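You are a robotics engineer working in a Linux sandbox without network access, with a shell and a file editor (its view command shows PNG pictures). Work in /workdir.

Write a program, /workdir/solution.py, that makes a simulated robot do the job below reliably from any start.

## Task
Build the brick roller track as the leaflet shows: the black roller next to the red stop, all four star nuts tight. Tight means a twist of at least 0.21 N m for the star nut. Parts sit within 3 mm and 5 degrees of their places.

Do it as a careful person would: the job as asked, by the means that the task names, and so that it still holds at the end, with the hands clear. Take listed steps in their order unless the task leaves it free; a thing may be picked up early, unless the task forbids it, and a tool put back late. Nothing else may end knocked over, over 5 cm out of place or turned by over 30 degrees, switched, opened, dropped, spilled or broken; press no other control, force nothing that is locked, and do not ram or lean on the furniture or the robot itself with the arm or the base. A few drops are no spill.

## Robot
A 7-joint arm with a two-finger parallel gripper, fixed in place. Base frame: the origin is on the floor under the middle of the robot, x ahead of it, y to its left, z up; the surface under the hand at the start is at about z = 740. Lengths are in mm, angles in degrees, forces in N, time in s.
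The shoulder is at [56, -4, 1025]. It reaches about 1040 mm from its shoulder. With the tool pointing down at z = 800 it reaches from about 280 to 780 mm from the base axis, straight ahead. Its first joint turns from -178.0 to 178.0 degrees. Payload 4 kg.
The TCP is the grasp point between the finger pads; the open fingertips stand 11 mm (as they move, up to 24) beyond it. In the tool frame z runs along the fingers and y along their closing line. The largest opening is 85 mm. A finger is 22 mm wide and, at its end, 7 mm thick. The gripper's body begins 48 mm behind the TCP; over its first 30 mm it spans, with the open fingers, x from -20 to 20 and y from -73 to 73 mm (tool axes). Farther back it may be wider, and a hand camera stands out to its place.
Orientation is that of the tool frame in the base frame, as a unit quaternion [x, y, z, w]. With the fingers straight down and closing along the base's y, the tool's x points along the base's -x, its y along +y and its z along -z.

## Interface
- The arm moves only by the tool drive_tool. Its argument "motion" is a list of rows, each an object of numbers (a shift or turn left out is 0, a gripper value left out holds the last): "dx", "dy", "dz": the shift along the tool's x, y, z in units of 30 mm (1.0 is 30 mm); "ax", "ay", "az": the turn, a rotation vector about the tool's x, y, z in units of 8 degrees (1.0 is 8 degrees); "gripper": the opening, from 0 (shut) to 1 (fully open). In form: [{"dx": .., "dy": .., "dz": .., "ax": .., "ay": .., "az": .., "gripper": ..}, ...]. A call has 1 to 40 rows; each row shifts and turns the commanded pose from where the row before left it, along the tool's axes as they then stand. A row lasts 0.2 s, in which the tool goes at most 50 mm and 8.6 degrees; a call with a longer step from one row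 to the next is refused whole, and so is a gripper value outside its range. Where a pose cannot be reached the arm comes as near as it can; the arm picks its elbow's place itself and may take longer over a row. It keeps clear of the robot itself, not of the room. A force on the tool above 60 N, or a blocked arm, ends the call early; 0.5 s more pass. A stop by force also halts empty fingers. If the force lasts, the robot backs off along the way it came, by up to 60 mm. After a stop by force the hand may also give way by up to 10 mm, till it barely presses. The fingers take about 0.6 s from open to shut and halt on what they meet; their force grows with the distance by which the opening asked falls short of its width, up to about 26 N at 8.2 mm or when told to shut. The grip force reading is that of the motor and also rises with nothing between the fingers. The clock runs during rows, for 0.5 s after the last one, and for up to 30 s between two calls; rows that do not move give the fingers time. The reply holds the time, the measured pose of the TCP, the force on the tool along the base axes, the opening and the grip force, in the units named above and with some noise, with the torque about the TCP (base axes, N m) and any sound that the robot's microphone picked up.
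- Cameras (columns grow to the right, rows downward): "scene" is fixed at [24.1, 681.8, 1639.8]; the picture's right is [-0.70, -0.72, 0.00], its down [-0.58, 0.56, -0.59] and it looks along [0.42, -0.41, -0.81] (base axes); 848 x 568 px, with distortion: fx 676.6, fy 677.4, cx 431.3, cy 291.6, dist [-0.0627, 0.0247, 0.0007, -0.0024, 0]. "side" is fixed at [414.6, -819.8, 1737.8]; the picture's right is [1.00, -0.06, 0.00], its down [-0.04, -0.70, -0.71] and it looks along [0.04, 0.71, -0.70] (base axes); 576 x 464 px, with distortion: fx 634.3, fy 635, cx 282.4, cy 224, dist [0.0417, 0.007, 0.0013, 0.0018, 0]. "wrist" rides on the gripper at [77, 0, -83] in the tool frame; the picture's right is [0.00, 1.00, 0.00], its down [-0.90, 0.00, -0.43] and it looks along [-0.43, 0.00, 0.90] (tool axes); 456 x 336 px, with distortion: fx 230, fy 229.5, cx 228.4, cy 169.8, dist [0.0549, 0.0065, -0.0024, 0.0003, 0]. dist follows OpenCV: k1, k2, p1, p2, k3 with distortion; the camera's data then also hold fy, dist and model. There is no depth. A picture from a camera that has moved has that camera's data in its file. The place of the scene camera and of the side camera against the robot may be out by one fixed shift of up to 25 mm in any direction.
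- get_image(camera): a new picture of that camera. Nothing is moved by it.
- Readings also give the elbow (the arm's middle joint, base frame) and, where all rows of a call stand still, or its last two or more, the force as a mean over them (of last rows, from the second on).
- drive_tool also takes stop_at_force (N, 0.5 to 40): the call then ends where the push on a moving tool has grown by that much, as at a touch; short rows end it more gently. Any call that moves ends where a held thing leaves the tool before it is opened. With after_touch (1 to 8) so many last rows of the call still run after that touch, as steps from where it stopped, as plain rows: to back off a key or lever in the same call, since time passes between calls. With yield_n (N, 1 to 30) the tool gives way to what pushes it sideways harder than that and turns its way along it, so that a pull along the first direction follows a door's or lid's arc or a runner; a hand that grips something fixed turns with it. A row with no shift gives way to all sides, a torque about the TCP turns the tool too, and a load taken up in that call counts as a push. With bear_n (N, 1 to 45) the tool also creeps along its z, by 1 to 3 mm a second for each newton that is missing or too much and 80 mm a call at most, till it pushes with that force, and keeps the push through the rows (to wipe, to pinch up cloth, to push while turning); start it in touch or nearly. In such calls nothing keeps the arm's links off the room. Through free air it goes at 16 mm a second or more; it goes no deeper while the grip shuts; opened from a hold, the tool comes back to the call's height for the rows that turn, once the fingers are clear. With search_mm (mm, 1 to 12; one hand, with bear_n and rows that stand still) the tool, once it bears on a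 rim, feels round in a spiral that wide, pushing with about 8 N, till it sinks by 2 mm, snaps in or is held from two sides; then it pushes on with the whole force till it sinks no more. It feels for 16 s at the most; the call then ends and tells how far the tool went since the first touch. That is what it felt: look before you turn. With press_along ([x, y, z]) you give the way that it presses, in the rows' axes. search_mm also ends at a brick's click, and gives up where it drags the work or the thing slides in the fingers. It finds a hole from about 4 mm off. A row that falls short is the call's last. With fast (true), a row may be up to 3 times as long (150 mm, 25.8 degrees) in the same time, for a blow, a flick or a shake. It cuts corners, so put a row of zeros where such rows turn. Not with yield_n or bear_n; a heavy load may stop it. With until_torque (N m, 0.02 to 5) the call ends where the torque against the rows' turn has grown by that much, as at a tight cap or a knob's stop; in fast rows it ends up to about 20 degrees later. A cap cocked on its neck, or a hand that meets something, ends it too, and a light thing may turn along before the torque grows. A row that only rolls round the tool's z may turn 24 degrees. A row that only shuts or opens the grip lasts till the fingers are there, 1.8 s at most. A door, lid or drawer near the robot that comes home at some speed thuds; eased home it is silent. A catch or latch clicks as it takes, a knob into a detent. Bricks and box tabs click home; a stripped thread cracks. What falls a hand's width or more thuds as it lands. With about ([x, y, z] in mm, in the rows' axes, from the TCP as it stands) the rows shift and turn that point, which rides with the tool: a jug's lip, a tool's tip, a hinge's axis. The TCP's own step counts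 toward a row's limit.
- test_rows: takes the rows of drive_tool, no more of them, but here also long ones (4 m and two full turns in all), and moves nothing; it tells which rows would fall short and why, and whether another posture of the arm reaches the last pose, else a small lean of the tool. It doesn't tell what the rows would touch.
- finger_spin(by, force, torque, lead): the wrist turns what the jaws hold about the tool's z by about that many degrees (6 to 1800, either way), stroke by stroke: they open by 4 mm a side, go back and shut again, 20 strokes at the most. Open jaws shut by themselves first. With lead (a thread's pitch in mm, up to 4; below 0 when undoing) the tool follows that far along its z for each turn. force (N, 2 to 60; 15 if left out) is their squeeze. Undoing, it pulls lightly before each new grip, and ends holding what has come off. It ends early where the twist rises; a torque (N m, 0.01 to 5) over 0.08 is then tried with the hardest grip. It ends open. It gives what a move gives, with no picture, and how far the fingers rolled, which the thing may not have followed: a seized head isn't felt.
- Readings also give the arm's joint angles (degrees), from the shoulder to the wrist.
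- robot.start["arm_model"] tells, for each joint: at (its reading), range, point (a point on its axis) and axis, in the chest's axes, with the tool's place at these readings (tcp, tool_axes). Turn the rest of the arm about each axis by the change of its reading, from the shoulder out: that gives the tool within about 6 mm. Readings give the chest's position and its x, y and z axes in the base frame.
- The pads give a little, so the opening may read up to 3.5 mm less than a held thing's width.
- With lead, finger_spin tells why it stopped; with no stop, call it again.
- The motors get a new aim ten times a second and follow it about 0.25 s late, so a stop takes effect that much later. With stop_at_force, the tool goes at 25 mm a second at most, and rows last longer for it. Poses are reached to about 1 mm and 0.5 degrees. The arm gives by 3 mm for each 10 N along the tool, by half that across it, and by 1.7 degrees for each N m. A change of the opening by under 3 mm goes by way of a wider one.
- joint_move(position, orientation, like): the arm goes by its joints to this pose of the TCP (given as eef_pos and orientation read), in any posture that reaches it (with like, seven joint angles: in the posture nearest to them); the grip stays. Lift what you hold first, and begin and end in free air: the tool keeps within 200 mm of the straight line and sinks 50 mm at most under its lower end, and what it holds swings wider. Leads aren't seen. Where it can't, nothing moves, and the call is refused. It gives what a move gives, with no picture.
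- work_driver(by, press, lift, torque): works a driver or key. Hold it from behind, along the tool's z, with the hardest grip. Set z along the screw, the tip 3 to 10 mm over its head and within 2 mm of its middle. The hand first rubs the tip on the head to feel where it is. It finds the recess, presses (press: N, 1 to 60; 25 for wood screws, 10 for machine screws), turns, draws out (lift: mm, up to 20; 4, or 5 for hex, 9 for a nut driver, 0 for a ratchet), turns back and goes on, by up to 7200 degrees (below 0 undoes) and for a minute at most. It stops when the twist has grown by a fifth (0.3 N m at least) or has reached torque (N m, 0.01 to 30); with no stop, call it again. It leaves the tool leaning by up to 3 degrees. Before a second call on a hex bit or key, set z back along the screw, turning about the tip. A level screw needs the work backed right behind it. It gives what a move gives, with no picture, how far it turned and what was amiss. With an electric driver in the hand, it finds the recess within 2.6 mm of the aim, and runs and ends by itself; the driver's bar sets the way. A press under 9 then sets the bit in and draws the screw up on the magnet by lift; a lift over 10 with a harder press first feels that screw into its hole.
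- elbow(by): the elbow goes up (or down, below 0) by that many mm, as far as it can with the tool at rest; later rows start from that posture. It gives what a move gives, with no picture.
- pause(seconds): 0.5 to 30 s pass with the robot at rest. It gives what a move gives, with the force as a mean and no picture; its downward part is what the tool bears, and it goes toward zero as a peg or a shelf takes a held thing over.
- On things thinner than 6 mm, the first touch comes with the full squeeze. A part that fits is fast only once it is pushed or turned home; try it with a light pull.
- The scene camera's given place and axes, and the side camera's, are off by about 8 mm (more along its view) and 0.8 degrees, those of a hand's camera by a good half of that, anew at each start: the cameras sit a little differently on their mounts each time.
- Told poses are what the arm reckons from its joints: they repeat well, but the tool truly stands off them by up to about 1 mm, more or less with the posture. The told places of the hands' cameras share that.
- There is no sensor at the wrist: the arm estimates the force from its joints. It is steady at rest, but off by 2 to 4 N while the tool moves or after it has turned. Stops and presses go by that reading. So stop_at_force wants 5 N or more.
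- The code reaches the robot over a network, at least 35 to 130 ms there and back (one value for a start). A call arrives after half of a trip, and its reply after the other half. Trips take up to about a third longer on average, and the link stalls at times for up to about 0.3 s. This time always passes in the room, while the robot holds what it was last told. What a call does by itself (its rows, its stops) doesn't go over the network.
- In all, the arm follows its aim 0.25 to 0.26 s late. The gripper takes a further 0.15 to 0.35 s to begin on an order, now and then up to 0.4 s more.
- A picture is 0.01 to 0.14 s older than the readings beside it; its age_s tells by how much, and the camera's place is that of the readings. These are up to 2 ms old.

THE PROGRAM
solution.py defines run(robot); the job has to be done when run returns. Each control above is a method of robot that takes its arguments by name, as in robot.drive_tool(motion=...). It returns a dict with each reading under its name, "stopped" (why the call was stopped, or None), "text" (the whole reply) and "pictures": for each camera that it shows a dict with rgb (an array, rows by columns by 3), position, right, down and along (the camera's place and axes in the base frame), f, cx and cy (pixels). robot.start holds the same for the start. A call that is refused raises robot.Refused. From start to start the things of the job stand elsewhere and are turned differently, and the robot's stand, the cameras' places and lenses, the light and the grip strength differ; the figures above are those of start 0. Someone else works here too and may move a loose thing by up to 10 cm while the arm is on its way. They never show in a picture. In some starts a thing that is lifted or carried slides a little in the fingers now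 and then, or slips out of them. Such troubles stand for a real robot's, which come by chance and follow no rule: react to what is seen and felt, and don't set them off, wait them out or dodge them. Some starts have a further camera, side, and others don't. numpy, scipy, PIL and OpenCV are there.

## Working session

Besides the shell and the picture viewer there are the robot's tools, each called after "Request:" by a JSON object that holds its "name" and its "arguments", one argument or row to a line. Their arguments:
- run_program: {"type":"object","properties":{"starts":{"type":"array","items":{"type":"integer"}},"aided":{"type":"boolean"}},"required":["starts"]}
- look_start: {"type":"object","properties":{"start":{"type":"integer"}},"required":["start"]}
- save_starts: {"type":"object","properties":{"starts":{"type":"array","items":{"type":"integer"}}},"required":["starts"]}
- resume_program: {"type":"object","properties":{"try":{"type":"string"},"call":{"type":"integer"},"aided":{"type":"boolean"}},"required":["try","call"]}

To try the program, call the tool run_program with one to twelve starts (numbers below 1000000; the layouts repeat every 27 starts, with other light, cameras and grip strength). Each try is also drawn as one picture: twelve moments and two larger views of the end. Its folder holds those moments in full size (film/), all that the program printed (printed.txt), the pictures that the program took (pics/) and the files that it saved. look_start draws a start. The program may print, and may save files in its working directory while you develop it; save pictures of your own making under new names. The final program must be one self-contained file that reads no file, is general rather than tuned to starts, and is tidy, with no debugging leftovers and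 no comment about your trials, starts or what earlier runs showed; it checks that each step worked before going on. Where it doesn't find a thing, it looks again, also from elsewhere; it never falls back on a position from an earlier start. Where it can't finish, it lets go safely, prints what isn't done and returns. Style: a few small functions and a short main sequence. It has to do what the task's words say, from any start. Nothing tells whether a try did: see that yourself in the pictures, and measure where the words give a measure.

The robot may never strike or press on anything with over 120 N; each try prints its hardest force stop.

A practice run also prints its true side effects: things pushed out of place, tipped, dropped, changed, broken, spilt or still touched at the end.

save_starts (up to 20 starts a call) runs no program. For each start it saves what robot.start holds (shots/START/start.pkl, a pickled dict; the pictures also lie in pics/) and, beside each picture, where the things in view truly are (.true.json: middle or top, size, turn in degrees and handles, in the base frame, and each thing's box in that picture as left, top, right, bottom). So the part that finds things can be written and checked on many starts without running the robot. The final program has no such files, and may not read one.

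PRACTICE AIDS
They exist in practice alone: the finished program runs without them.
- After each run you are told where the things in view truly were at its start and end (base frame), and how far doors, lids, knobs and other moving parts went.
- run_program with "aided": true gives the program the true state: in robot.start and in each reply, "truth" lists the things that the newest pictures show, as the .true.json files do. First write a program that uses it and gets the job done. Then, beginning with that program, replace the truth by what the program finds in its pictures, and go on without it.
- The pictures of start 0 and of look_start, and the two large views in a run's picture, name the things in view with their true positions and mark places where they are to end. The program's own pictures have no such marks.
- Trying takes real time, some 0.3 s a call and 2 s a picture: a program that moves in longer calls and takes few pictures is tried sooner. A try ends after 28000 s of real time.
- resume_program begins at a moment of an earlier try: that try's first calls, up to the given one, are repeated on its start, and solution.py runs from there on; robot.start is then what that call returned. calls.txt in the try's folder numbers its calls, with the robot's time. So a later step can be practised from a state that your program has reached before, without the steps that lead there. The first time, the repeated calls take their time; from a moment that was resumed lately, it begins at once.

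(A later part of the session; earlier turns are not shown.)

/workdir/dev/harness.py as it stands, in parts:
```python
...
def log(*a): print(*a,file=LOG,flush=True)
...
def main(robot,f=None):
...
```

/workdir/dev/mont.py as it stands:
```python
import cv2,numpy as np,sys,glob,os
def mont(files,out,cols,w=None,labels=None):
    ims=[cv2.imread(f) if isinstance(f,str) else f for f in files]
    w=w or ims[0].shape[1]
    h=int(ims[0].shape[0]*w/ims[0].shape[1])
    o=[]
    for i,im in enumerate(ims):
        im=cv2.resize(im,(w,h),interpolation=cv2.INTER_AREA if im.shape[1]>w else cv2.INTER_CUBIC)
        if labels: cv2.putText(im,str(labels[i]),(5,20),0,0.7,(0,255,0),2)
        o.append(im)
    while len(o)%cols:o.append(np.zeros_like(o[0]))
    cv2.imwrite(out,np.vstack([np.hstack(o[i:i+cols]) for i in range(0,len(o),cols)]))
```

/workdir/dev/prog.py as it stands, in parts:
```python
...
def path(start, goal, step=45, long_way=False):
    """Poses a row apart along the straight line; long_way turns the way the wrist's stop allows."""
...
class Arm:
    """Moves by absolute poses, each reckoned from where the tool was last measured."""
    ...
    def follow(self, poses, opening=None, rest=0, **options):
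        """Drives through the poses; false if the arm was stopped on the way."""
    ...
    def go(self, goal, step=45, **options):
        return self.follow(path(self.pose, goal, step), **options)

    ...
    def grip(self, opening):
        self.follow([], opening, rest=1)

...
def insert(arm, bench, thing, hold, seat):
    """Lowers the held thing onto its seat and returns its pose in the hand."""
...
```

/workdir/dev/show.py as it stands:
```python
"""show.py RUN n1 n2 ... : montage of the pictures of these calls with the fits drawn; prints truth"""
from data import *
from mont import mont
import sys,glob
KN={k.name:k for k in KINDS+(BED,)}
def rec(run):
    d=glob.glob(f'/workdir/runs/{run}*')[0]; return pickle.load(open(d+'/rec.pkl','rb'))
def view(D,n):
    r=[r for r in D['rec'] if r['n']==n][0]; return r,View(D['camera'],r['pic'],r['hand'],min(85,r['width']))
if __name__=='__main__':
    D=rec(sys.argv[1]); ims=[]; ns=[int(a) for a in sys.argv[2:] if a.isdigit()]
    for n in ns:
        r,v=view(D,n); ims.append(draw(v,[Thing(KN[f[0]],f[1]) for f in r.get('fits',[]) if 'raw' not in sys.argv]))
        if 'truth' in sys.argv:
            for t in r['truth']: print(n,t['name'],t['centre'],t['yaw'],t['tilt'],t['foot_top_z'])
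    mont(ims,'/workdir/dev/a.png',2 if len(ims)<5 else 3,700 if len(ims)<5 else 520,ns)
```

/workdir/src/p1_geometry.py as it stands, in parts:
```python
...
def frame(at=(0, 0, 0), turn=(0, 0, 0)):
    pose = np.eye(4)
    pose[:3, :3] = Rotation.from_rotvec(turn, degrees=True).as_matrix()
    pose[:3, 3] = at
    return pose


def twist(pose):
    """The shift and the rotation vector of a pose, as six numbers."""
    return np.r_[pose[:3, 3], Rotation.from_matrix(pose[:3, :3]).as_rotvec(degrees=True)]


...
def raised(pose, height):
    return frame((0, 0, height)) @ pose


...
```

Request:
{"name": "run_program", "arguments": {
  "starts": [0],
  "aided": true
}}

```text
start 0: the program ran to its end; ended at 162 s after 125 calls; force stops 0; side effects: track stop is still touched; picture: runs/014_start0/film.png
truly, at the start (base frame, mm): track bed middle [578.0, 250.0, 791.0], turned -90.0 degrees; slotted side plate middle [518.0, 489.0, 760.0], turned -1.0 degrees; keeper bar middle [545.0, 537.0, 745.0], turned -2.0 degrees; guide rail middle [519.0, 590.0, 747.0], turned 0.0 degrees; slotted side plate middle [494.0, 35.0, 760.0], turned -2.0 degrees; keeper bar middle [491.0, -34.0, 745.0], turned -3.0 degrees; guide rail middle [541.0, -90.0, 747.0], turned -3.0 degrees; steel roller middle [405.0, 251.0, 759.0], turned -90.0 degrees; steel roller middle [405.0, 199.0, 759.0], turned -90.0 degrees; steel roller middle [405.0, 147.0, 759.0], turned -90.0 degrees; steel roller middle [405.0, 354.0, 759.0], turned -90.0 degrees; brake roller middle [405.0, 303.0, 759.0], turned -90.0 degrees; end stop middle [438.0, 91.0, 775.0], turned -101.0 degrees; spacer middle [719.0, 633.0, 750.0], turned -98.0 degrees; spacer middle [334.0, 89.0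, 750.0], turned 170.0 degrees; spacer middle [435.0, 660.0, 750.0], turned 53.0 degrees
truly, at the end (base frame, mm): track bed middle [574.0, 250.0, 791.0], turned -90.0 degrees; slotted side plate middle [623.0, 252.0, 768.0], turned -90.0 degrees; keeper bar middle [545.0, 537.0, 745.0], turned -2.0 degrees; guide rail middle [519.0, 590.0, 747.0], turned 0.0 degrees; slotted side plate middle [512.0, 250.0, 768.0], turned 90.0 degrees; keeper bar middle [491.0, -34.0, 745.0], turned -3.0 degrees; guide rail middle [541.0, -90.0, 747.0], turned -3.0 degrees; steel roller middle [405.0, 251.0, 759.0], turned -90.0 degrees; steel roller middle [405.0, 199.0, 759.0], turned -90.0 degrees; steel roller middle [405.0, 147.0, 759.0], turned -90.0 degrees; steel roller middle [405.0, 354.0, 759.0], turned -90.0 degrees; brake roller middle [405.0, 303.0, 759.0], turned -90.0 degrees; end stop middle [574.0, 107.0, 816.0], turned -90.0 degrees; spacer middle [719.0, 633.0, 750.0], turned -98.0 degrees; spacer middle [334.0, 89.0, 750.0], turned 170.0 degrees; spacer middle [435.0, 660.0, 750.0], turned 53.0 degrees
('end stop', [142.0, 0.0]) ^^^^^^^^^^^^^^^^^^^^^^^^^^^^^^^^^^^^^^^^^^^^^^
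  File "/workdir/dev/harness.py", line 33, in g
    try: r=f(*a,**k)
           ~^^^^^^^^
  File "/workdir/dev/prog.py", line 919, in mount
    hold = insert(arm, bench, thing, hold, seat)
  File "/workdir/dev/harness.py", line 33, in g
    try: r=f(*a,**k)
           ~^^^^^^^^
  File "/workdir/dev/prog.py", line 886, in insert
    raise Trouble(f"the {thing.kind.name} does not go onto its seat")
prog.Trouble: the end stop does not go onto its seat

cpu 15
```

```bash
cd /workdir; sed -n '/^STEP 31/,$p' runs/014_start0/log.txt | sed -e 's/ T\[[^]]*\]//' -e 's/j\[[^]]*\]//' -e 's/  */ /g' | cut -c1-170 | awk 'NR>12' | head -88
```

```text
 fit side plate hand q0.69 d [-0.06 0.13 -0.48 0.01 0.44 0.11] at [516.61 250.59 874.01] -90.55
 fit track bed q0.97 d [ 0.27 0.15 -0. 0. 0. -0.14] at [577.91 250.71 744. ] -90.10
 #43 3 t73 [516.0, 271.1, 889.1] F[1.6, 1.8, -7.0] w16.0 
 #44 3 t74 [516.1, 271.3, 888.8] F[1.6, 1.5, -6.7] w16.0 
 #45 3 t75 [515.8, 271.4, 889.4] F[1.8, 0.7, -6.7] w16.0 
 fit side plate hand q0.69 d [ 0.45 0.04 -0.26 0.02 0.24 -0.03] at [515.95 251.12 868.5 ] -90.28
 fit track bed q0.97 d [ 0.19 -0.29 -0. 0. 0. -0.05] at [578.1 250.42 744. ] -90.15
 #47 3 t76 [515.1, 271.1, 888.9] F[1.1, -0.4, -6.2] w16.0 
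 #48 3 t78 [516.1, 270.9, 889.3] F[0.9, 1.0, -6.0] w16.0 
 #49 3 t79 [516.2, 271.6, 888.3] F[1.0, 0.2, -6.4] w16.0 
 #50 3 t80 [516.1, 270.2, 888.7] F[1.1, -0.6, -6.8] w16.0 
 #51 7 t85 [516.4, 270.8, 790.3] F[-3.0, -1.2, 2.9] w16.0 {'stop_at_force': 15} 
 fit side plate hand q0.69 d [ 0.24 -0.01 -0.2 0.01 0.41 -0.05] at [516.61 250.63 769.73] -90.07
 #53 7 t87 [511.9, 270.2, 791.2] F[15.8, 1.7, -2.0] w16.0 
 fit track bed q0.00 d [ 0. 0. -0. 0. 0. -0.] at [561.1 250.42 744. ] -90.15
 #55 1 t89 [511.6, 270.2, 791.2] F[-1.3, 1.1, 0.1] w23.7 
 #56 3 t90 [500.5, 271.4, 891.8] F[-0.3, 0.6, -0.6] w23.7 
STEP 56 side plate [ 0. 62. 24.]
 plan 0.0s side plate [517.16 490.12 760. ] cost -72 tilt 35/35 swing 0 head -181/-270 hold [-6.02 -0. 22.57]
 #57 17 t94 [509.6, 489.7, 852.4] F[0.2, 2.0, -0.5] w27.6 
 fit side plate q0.83 d [ 0.26 -0.96 0. 0. 0. -0.02] at [517.42 489.16 760. ] -1.33
 #59 3 t95 [509.5, 488.8, 811.4] F[-0.6, 3.4, 0.6] w27.6 
 fit side plate q0.82 d [ 0.47 -0.33 0. 0. 0. 0.14] at [517.89 488.83 760. ] -1.20
 #61 2 t97 [510.3, 488.8, 781.8] F[0.5, -0.7, -0.4] w27.6 {'stop_at_force': 12} 
 #62 3 t98 [509.4, 489.9, 782.8] F[0.5, -2.3, -0.4] w27.6 
 #63 3 t100 [510.1, 489.1, 781.1] F[-0.7, -2.1, -0.1] w27.6 
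 fit side plate q0.78 d [ 0.54 -0.04 0. 0. 0. -0.04] at [518.43 488.79 760. ] -1.23
 #65 1 t101 [510.1, 488.8, 781.3] F[-0.7, -3.3, -0.6] w16.0 
 #66 5 t102 [510.2, 489.0, 821.7] F[-0.7, -2.9, -6.4] w16.0 
 fit side plate hand q0.75 d [ 0.3 0.03 0.16 -0.01 0.14 0.05] at [518.81 488.89 800.42] -1.06
 #68 17 t106 [622.8, 258.1, 894.8] F[0.1, -1.5, -7.1] w16.0 
 fit side plate hand q0.72 d [ 0.03 0.02 -0.03 0.02 -0.06 -0.05] at [622.7 249.49 873.55] -90.40
 fit track bed q0.89 d [-0. -0.38 -0. 0. 0. 0.09] at [561.1 250.04 744. ] -90.05
 #70 3 t108 [622.9, 259.4, 888.9] F[-0.5, -1.0, -6.8] w16.0 
 #71 3 t109 [623.6, 258.0, 889.7] F[-2.1, -3.0, -7.1] w16.0 
 #72 3 t110 [623.2, 258.2, 889.1] F[-2.5, -3.8, -8.3] w16.0 
 fit side plate hand q0.69 d [-0.05 0.02 -0.12 0.02 0.16 -0.06] at [623.16 249.76 867.9 ] -89.83
 fit track bed q0.90 d [-0. -0.67 -0. 0. 0. 0.04] at [561.1 249.37 744. ] -90.01
 #74 7 t115 [623.2, 259.3, 789.6] F[1.6, -1.0, 4.4] w16.0 {'stop_at_force': 15} 
 fit side plate hand q0.68 d [-0.15 -0.18 -0.3 -0.04 0.41 0.02] at [623.41 251.15 768.56] -89.82
 #76 1 t117 [623.3, 259.4, 789.9] F[3.2, -0.5, 1.4] w24.1 
 #77 3 t118 [623.0, 258.8, 892.5] F[3.2, 0.1, 1.1] w23.7 
STEP 77 end stop [142. 0. 39.]
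 plan 0.0s end stop [438.05 89.91 775. ] cost -72 tilt 10/10 swing 0 head -190/-180 hold [-3.95 0. 36.38]
 #78 17 t123 [435.3, 90.4, 880.8] F[2.6, 0.9, 3.1] w27.6 
 fit end stop q0.92 d [-0.2 1.19 0. 0. 0. -0.36] at [437.85 91.09 775. ] 169.25
 #80 3 t124 [435.3, 91.5, 842.0] F[1.4, 1.2, 2.0] w27.6 
 fit end stop q0.97 d [-0.1 -0.23 -0. 0. 0. -0.17] at [437.75 90.86 775. ] 169.08
 #82 3 t126 [435.7, 91.4, 810.7] F[1.2, 1.3, 3.7] w27.6 {'stop_at_force': 12} 
 fit end stop q0.95 d [ 0.41 -0.19 0. 0. 0. 0.22] at [438.16 90.68 775. ] 169.30
 #84 1 t127 [435.9, 91.5, 811.2] F[1.2, 1.2, 2.4] w16.0 
 #85 5 t129 [435.8, 90.9, 851.1] F[-0.3, -1.1, -1.5] w16.0 
 fit end stop hand q1.00 d [-0.49 0.11 -0.14 0.13 -0.75 -0.16] at [437.59 90.27 814.95] 169.09
 #87 9 t131 [562.3, 108.0, 854.8] F[2.1, -0.4, 7.3] w16.0 
 fit end stop hand q0.91 d [-0.72 0.02 -0.77 -0.01 -4.57 0.01] at [563.42 107.95 819.28] -179.92
 fit track bed q0.89 d [-0. 0.45 0. 0. 0. 0.02] at [561.1 249.81 744. ] -90.00
 #89 3 t132 [562.2, 107.9, 849.6] F[8.1, -1.7, 10.7] w16.0 
 #90 3 t134 [562.2, 107.9, 849.4] F[13.2, -2.2, 14.2] w16.0 
 #91 3 t135 [561.7, 107.6, 849.1] F[18.9, -1.3, 17.7] w16.0 
 #92 3 t136 [555.8, 107.5, 844.3] F[19.1, -0.3, 16.4] w16.0 
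 fit end stop hand q0.36 d [ 1.82 0.07 2.16 0.02 -0.65 -0.04] at [562.24 107.38 807.4 ] -179.88
 fit track bed q0.89 d [-0. -0.1 0. 0. 0. -0. ] at [561.1 249.71 744. ] -90.00
 #94 3 t137 [554.0, 107.9, 845.2] F[19.0, -0.8, 13.9] w16.0 
 #95 2 t139 [554.1, 108.1, 834.0] F[0.7, -0.7, -1.7] w16.0 {'stop_at_force': 15} stopped in row 2: the force on the tool changed by as much as was asked; the commanded po
 fit end stop hand q0.07 d [-1.41 0.03 -1.62 0.01 0.7 0.02] at [558.97 107.59 798.32] -179.97
 #97 1 t140 [553.0, 108.3, 845.7] F[0.9, 1.5, -1.1] w16.0 {'stop_at_force': 12} 
 fit end stop hand q0.18 d [-0.15 -0.03 -0.92 -0.01 0.05 -0.01] at [557.63 108.05 810.87] 179.86
 fit track bed q0.89 d [-0. 0.05 0. 0. 0. 0.12] at [561.1 249.76 744. ] -89.89
 #99 3 t141 [557.1, 107.5, 844.8] F[1.4, 1.6, 0.5] w16.0 
 #100 3 t142 [557.2, 107.4, 844.5] F[1.5, 0.8, 0.1] w16.0 
 #101 3 t144 [557.8, 108.8, 845.4] F[1.8, 0.8, -1.8] w16.0 
 #102 3 t145 [556.4, 107.7, 844.7] F[0.9, 0.8, -1.6] w16.0 
 fit end stop hand q0.18 d [ 0.29 -0.01 -0.35 -0. -0.09 -0.01] at [560.72 107.45 810.23] -179.57
 fit track bed q0.89 d [ 0. -0.25 0. 0. 0. -0.03] at [561.1 249.51 744. ] -89.92
 #104 2 t146 [554.2, 108.0, 829.9] F[-2.1, -2.5, 2.0] w16.0 {'stop_at_force': 15} stopped in row 2: the force on the tool changed by as much as was asked; the commanded p
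 fit end stop hand q0.15 d [ 0.4 -0.04 -0.33 -0.01 -0.14 -0.03] at [558.47 107.86 795.8 ] -179.64
 #106 1 t148 [558.8, 107.4, 844.4] F[1.6, -0.1, -3.8] w16.0 {'stop_at_force': 12} 
 fit end stop hand q0.17 d [ 0.17 -0. -0.17 -0. 0.02 0. ] at [563.88 107.13 810.6 ] -179.67
 fit track bed q0.88 d [-0. 0.07 0. 0. 0. -0. ] at [561.1 249.58 744. ] -89.92
 #108 3 t149 [556.1, 108.2, 844.1] F[0.4, -0.3, -3.7] w16.0 
 fit end stop hand q0.16 d [ 0.14 0. -0.17 -0. 0.02 0.01] at [561.21 107.93 810.49] -179.68
 fit track bed q0.89 d [-0. 0.1 0. 0. 0. 0.03] at [561.1 249.68 744. ] -89.89
 #110 2 t151 [553.8, 108.7, 830.2] F[-3.5, 1.7, 3.7] w16.0 {'stop_at_force': 15} stopped in row 2: the force on the tool changed by as much as was asked; the commanded po
 fit end stop hand q0.18 d [ 0.44 -0.03 -0.32 -0.01 -0.2 -0.01] at [559.05 108.39 796.98] -179.69
 #112 1 t152 [558.5, 107.6, 843.3] F[-0.2, -1.1, -2.1] w16.0 {'stop_at_force': 12} 
 fit end stop hand q0.15 d [ 0.06 -0. -0.12 -0. 0.07 0. ] at [564.17 107.63 810.28] -179.73
 fit track bed q0.88 d [ 0. -0.01 -0. 0. 0. -0.01] at [561.1 249.67 744. ] -89.91
 #114 3 t153 [555.6, 108.1, 843.5] F[-0.4, 0.1, -1.3] w16.0 
```

```bash
cd /workdir; grep -E "^  #(50|51|53|55|56|87|89|90|91|92|94) " runs/014_start0/log.txt | cut -c1-150; sed -n 50,58p runs/014_start0/calls.txt | cut -c1-400; cd dev; python3 - <<'E'
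from show import *
D=rec('014')
for n in (46,52,54,69):
    r,v=view(D,n); print(n,twist(r['hand']),[(t['name'],t['centre'],t['yaw'],t['tilt']) for t in r['truth'] if 'bed' in t['name'] or 'plate' in t['name']])
E
python3 show.py 014 52 54 69 88
```

```text
  #50 3 t80 [516.1, 270.2, 888.7] F[1.1, -0.6, -6.8] T[0.2, 0.18, 0.23] w16.0 j[-1, 39, -34, 93, 5, 45, 61]  
  #51 7 t85 [516.4, 270.8, 790.3] F[-3.0, -1.2, 2.9] T[-0.24, -0.18, 0.21] w16.0 j[1, 48, -31, 97, 9, 32, 62] {'stop_at_force': 15} 
  #53 7 t87 [511.9, 270.2, 791.2] F[15.8, 1.7, -2.0] T[0.02, -0.28, 0.48] w16.0 j[1, 47, -30, 99, 9, 29, 61]  
  #55 1 t89 [511.6, 270.2, 791.2] F[-1.3, 1.1, 0.1] T[-0.27, -0.11, 0.05] w23.7 j[1, 48, -31, 99, 9, 29, 61]  
  #56 3 t90 [500.5, 271.4, 891.8] F[-0.3, 0.6, -0.6] T[-0.43, 0.02, -0.04] w23.7 j[-1, 38, -35, 95, 5, 44, 60]  
  #87 9 t131 [562.3, 108.0, 854.8] F[2.1, -0.4, 7.3] T[-0.14, 0.41, 0.22] w16.0 j[28, 34, 22, 101, -18, 37, 2]  
  #89 3 t132 [562.2, 107.9, 849.6] F[8.1, -1.7, 10.7] T[0.2, 0.15, 0.12] w16.0 j[30, 33, 22, 108, -18, 27, 3]  
  #90 3 t134 [562.2, 107.9, 849.4] F[13.2, -2.2, 14.2] T[0.18, -0.29, 0.07] w16.0 j[30, 33, 22, 108, -18, 27, 2]  
  #91 3 t135 [561.7, 107.6, 849.1] F[18.9, -1.3, 17.7] T[0.05, -0.57, -0.04] w16.0 j[30, 33, 22, 108, -18, 27, 3]  
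  #92 3 t136 [555.8, 107.5, 844.3] F[19.1, -0.3, 16.4] T[-0.11, -0.28, -0.04] w16.0 j[29, 33, 22, 108, -18, 27, 3]  
  #94 3 t137 [554.0, 107.9, 845.2] F[19.0, -0.8, 13.9] T[0.03, -0.27, 0.01] w16.0 j[31, 33, 22, 109, -18, 26, 2]  
50 80.0 s drive_tool
51 84.6 s drive_tool
52 84.7 s get_image
53 86.7 s drive_tool
54 86.8 s get_image
55 88.7 s drive_tool
56 90.0 s drive_tool
57 94.0 s drive_tool
58 94.1 s get_image
46 [ 515.8   271.4   889.4  -117.   -116.66  -20.11] [('track bed', [578.0, 250.0, 791.0], -90.0, 0), ('slotted side plate', [518.0, 489.0, 760.0], -1.0, 0), ('slotted side plate', [516.0, 252.0, 867.0], 90.0, 0)]
52 [ 516.4   270.8   790.3  -116.93 -116.93  -19.96] [('track bed', [578.0, 250.0, 791.0], -90.0, 0), ('slotted side plate', [518.0, 489.0, 760.0], -1.0, 0), ('slotted side plate', [516.0, 251.0, 768.0], 90.0, 0)]
54 [ 511.9   270.2   791.2  -117.11 -117.28  -21.54] [('track bed', [575.0, 250.0, 791.0], -90.0, 0), ('slotted side plate', [518.0, 489.0, 760.0], -1.0, 0), ('slotted side plate', [513.0, 250.0, 769.0], 90.0, 1)]
69 [ 622.8   258.1   894.8   106.87 -107.67   33.72] [('track bed', [575.0, 250.0, 791.0], -90.0, 0), ('slotted side plate', [623.0, 251.0, 873.0], -90.0, 0), ('slotted side plate', [512.0, 250.0, 768.0], 90.0, 0)]
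```

View /workdir/dev/a.png

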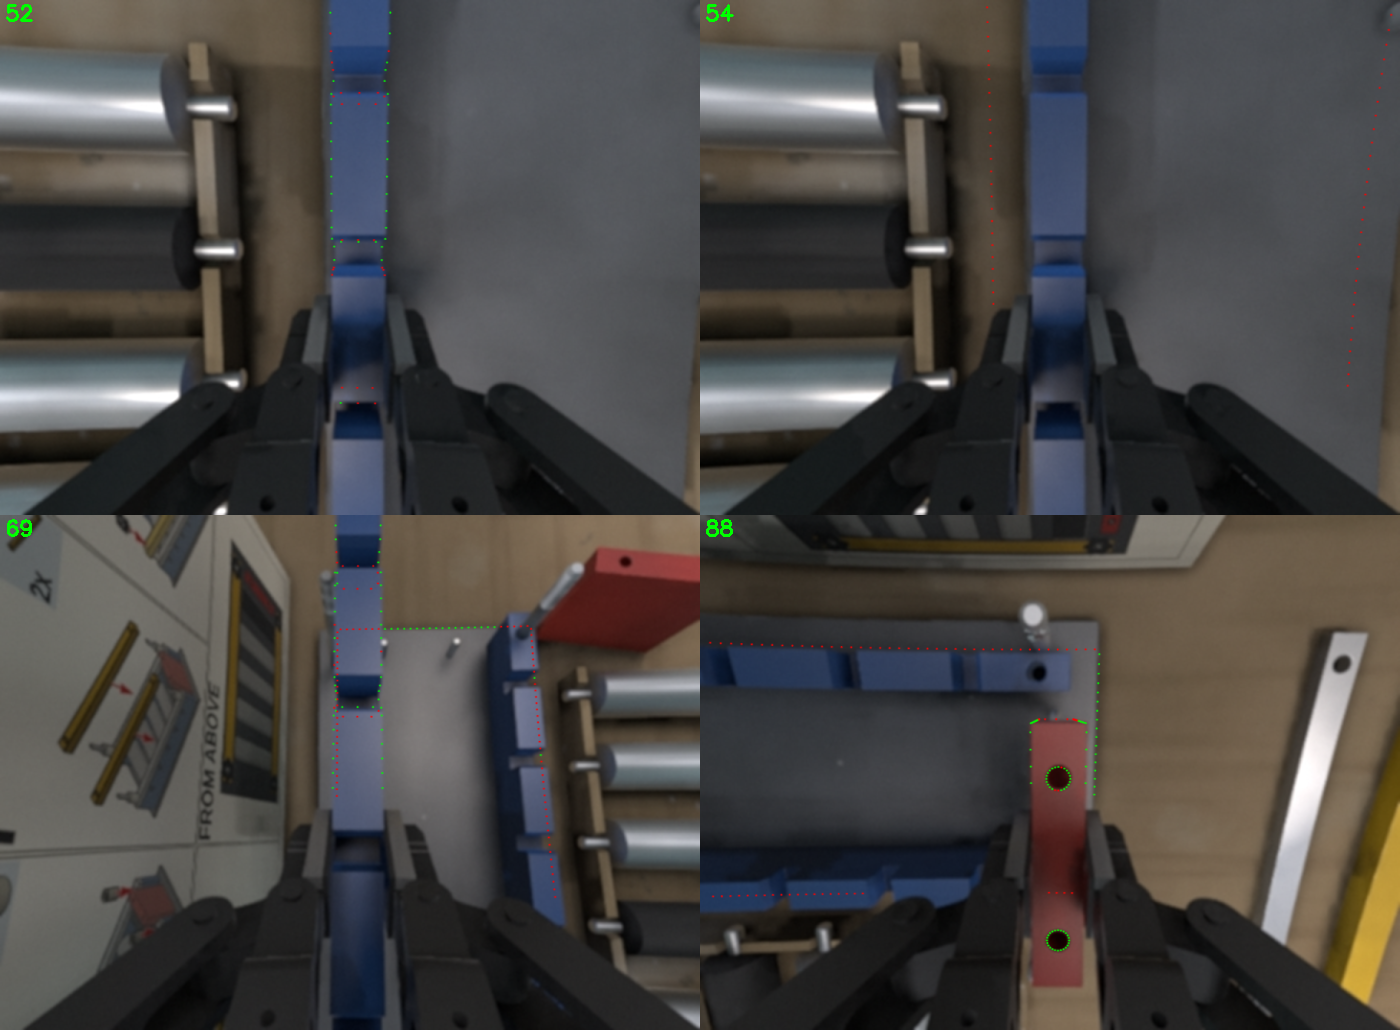

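```bash
cd /workdir; cat > solution.py <<'E'
import sys; sys.path.insert(0,'/workdir/dev')
import harness
from harness import *
def f(robot):
    arm=Arm.__new__(Arm); arm.robot=robot; arm.reading=robot.pause(seconds=0.5)
    for i in range(4):
        arm.go(frame((-5,0,0))@arm.pose,2.5,rest=2)
        log(arm.reading['text'][:90].replace('\n',' '))
    arm.reading=robot.pause(seconds=2)
    arm.reading=robot.pause(seconds=2)
    arm.follow([],rest=5)
    arm.grip(24)
    arm.reading=robot.pause(seconds=2)
    arm.follow([],rest=5)
    for i in range(3): arm.go(raised(arm.pose,3))
def run(robot): harness.main(robot,f)
E
```

```text
(no output)
```

Request:
{"name": "resume_program", "arguments": {
  "try": "014_start0",
  "call": 52
}}

```text
start 0: the program ran to its end; ended at 107 s after 14 calls; force stops 0; side effects: track side is still touched; picture: runs/015_start0/film.png
truly, at the start (base frame, mm): track bed middle [578.0, 250.0, 791.0], turned -90.0 degrees; slotted side plate middle [518.0, 489.0, 760.0], turned -1.0 degrees; keeper bar middle [545.0, 537.0, 745.0], turned -2.0 degrees; guide rail middle [519.0, 590.0, 747.0], turned 0.0 degrees; slotted side plate middle [494.0, 35.0, 760.0], turned -2.0 degrees; keeper bar middle [491.0, -34.0, 745.0], turned -3.0 degrees; guide rail middle [541.0, -90.0, 747.0], turned -3.0 degrees; steel roller middle [405.0, 251.0, 759.0], turned -90.0 degrees; steel roller middle [405.0, 199.0, 759.0], turned -90.0 degrees; steel roller middle [405.0, 147.0, 759.0], turned -90.0 degrees; steel roller middle [405.0, 354.0, 759.0], turned -90.0 degrees; brake roller middle [405.0, 303.0, 759.0], turned -90.0 degrees; end stop middle [438.0, 91.0, 775.0], turned -101.0 degrees; spacer middle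 [719.0, 633.0, 750.0], turned -98.0 degrees; spacer middle [334.0, 89.0, 750.0], turned 170.0 degrees; spacer middle [435.0, 660.0, 750.0], turned 53.0 degrees
truly, at the end (base frame, mm): track bed middle [571.0, 250.0, 791.0], turned -89.0 degrees; slotted side plate middle [518.0, 489.0, 760.0], turned -1.0 degrees; keeper bar middle [545.0, 537.0, 745.0], turned -2.0 degrees; guide rail middle [519.0, 590.0, 747.0], turned 0.0 degrees; slotted side plate middle [508.0, 250.0, 768.0], turned 91.0 degrees; keeper bar middle [491.0, -34.0, 745.0], turned -3.0 degrees; guide rail middle [541.0, -90.0, 747.0], turned -3.0 degrees; steel roller middle [405.0, 251.0, 759.0], turned -90.0 degrees; steel roller middle [405.0, 199.0, 759.0], turned -90.0 degrees; steel roller middle [405.0, 147.0, 759.0], turned -90.0 degrees; steel roller middle [405.0, 354.0, 759.0], turned -90.0 degrees; brake roller middle [405.0, 303.0, 759.0], turned -90.0 degrees; end stop middle [438.0, 91.0, 775.0], turned -101.0 degrees; spacer middle [719.0, 633.0, 750.0], turned -98.0 degrees; spacer middle [334.0, 89.0, 750.0], turned 170.0 degrees; spacer middle [435.0, 660.0, 750.0], turned 53.0 degrees
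cpu 0
```

```bash
cd /workdir; cat runs/015*/log.txt | grep '#' | cut -c1-170
```

```text
  #1 pause t86 [516.5, 270.8, 790.4] F[-3.1, -1.2, 2.8] T[-0.21, -0.2, 0.2] w16.0 j[1, 48, -31, 97, 9, 32, 62] {'seconds': 0.5} 
  #2 5 t87 [515.1, 270.9, 790.5] F[3.0, -0.4, 1.0] T[-0.05, -0.4, 0.27] w16.0 j[1, 48, -30, 98, 9, 31, 61]  
  #3 5 t89 [515.0, 270.9, 790.4] F[10.8, 2.4, -1.8] T[-0.13, -0.33, 0.3] w16.0 j[1, 48, -30, 98, 9, 30, 61]  
  #4 5 t90 [513.0, 270.3, 791.0] F[15.4, 1.7, -3.4] T[-0.23, -0.31, 0.35] w16.0 j[1, 48, -30, 99, 9, 29, 61]  
  #5 5 t92 [508.2, 269.4, 791.0] F[15.6, 1.0, -1.1] T[-0.21, -0.17, 0.53] w16.0 j[1, 47, -30, 100, 9, 29, 61]  
  #6 pause t95 [508.2, 269.4, 791.0] F[15.6, 1.1, -1.2] T[-0.23, -0.18, 0.52] w16.0 j[1, 47, -30, 100, 9, 29, 61] {'seconds': 2} 
  #7 pause t97 [508.1, 269.4, 790.9] F[15.6, 1.4, -1.1] T[-0.3, -0.18, 0.53] w16.0 j[1, 47, -30, 100, 9, 29, 61] {'seconds': 2} 
  #8 5 t99 [508.1, 269.4, 790.9] F[15.7, 1.2, -1.1] T[-0.26, -0.12, 0.55] w16.0 j[1, 47, -30, 100, 9, 29, 61]  
  #9 1 t100 [508.3, 269.4, 791.2] F[-1.1, 1.1, -1.0] T[-0.16, 0.11, 0.03] w23.7 j[1, 47, -31, 100, 9, 29, 61]  
  #10 pause t103 [508.2, 269.4, 791.0] F[-1.2, 1.0, -1.0] T[-0.12, 0.13, 0.03] w23.7 j[1, 47, -31, 100, 9, 29, 61] {'seconds': 2} 
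  #11 5 t105 [508.2, 269.4, 791.0] F[-0.5, 1.1, -1.0] T[-0.11, 0.27, 0.05] w23.7 j[1, 47, -31, 100, 9, 29, 61]  
  #12 1 t105 [503.2, 269.8, 790.3] F[8.4, 2.7, -2.1] T[-0.21, -0.09, -0.04] w25.6 j[1, 47, -31, 101, 9, 29, 61]  
  #13 1 t106 [502.8, 269.6, 791.9] F[9.4, 3.8, -5.0] T[-0.32, -0.09, -0.02] w26.0 j[1, 47, -31, 100, 9, 29, 61]  
  #14 1 t107 [502.5, 269.3, 794.9] F[8.9, 2.5, -5.4] T[-0.21, -0.18, -0.08] w25.6 j[1, 47, -31, 100, 9, 29, 61]  
```

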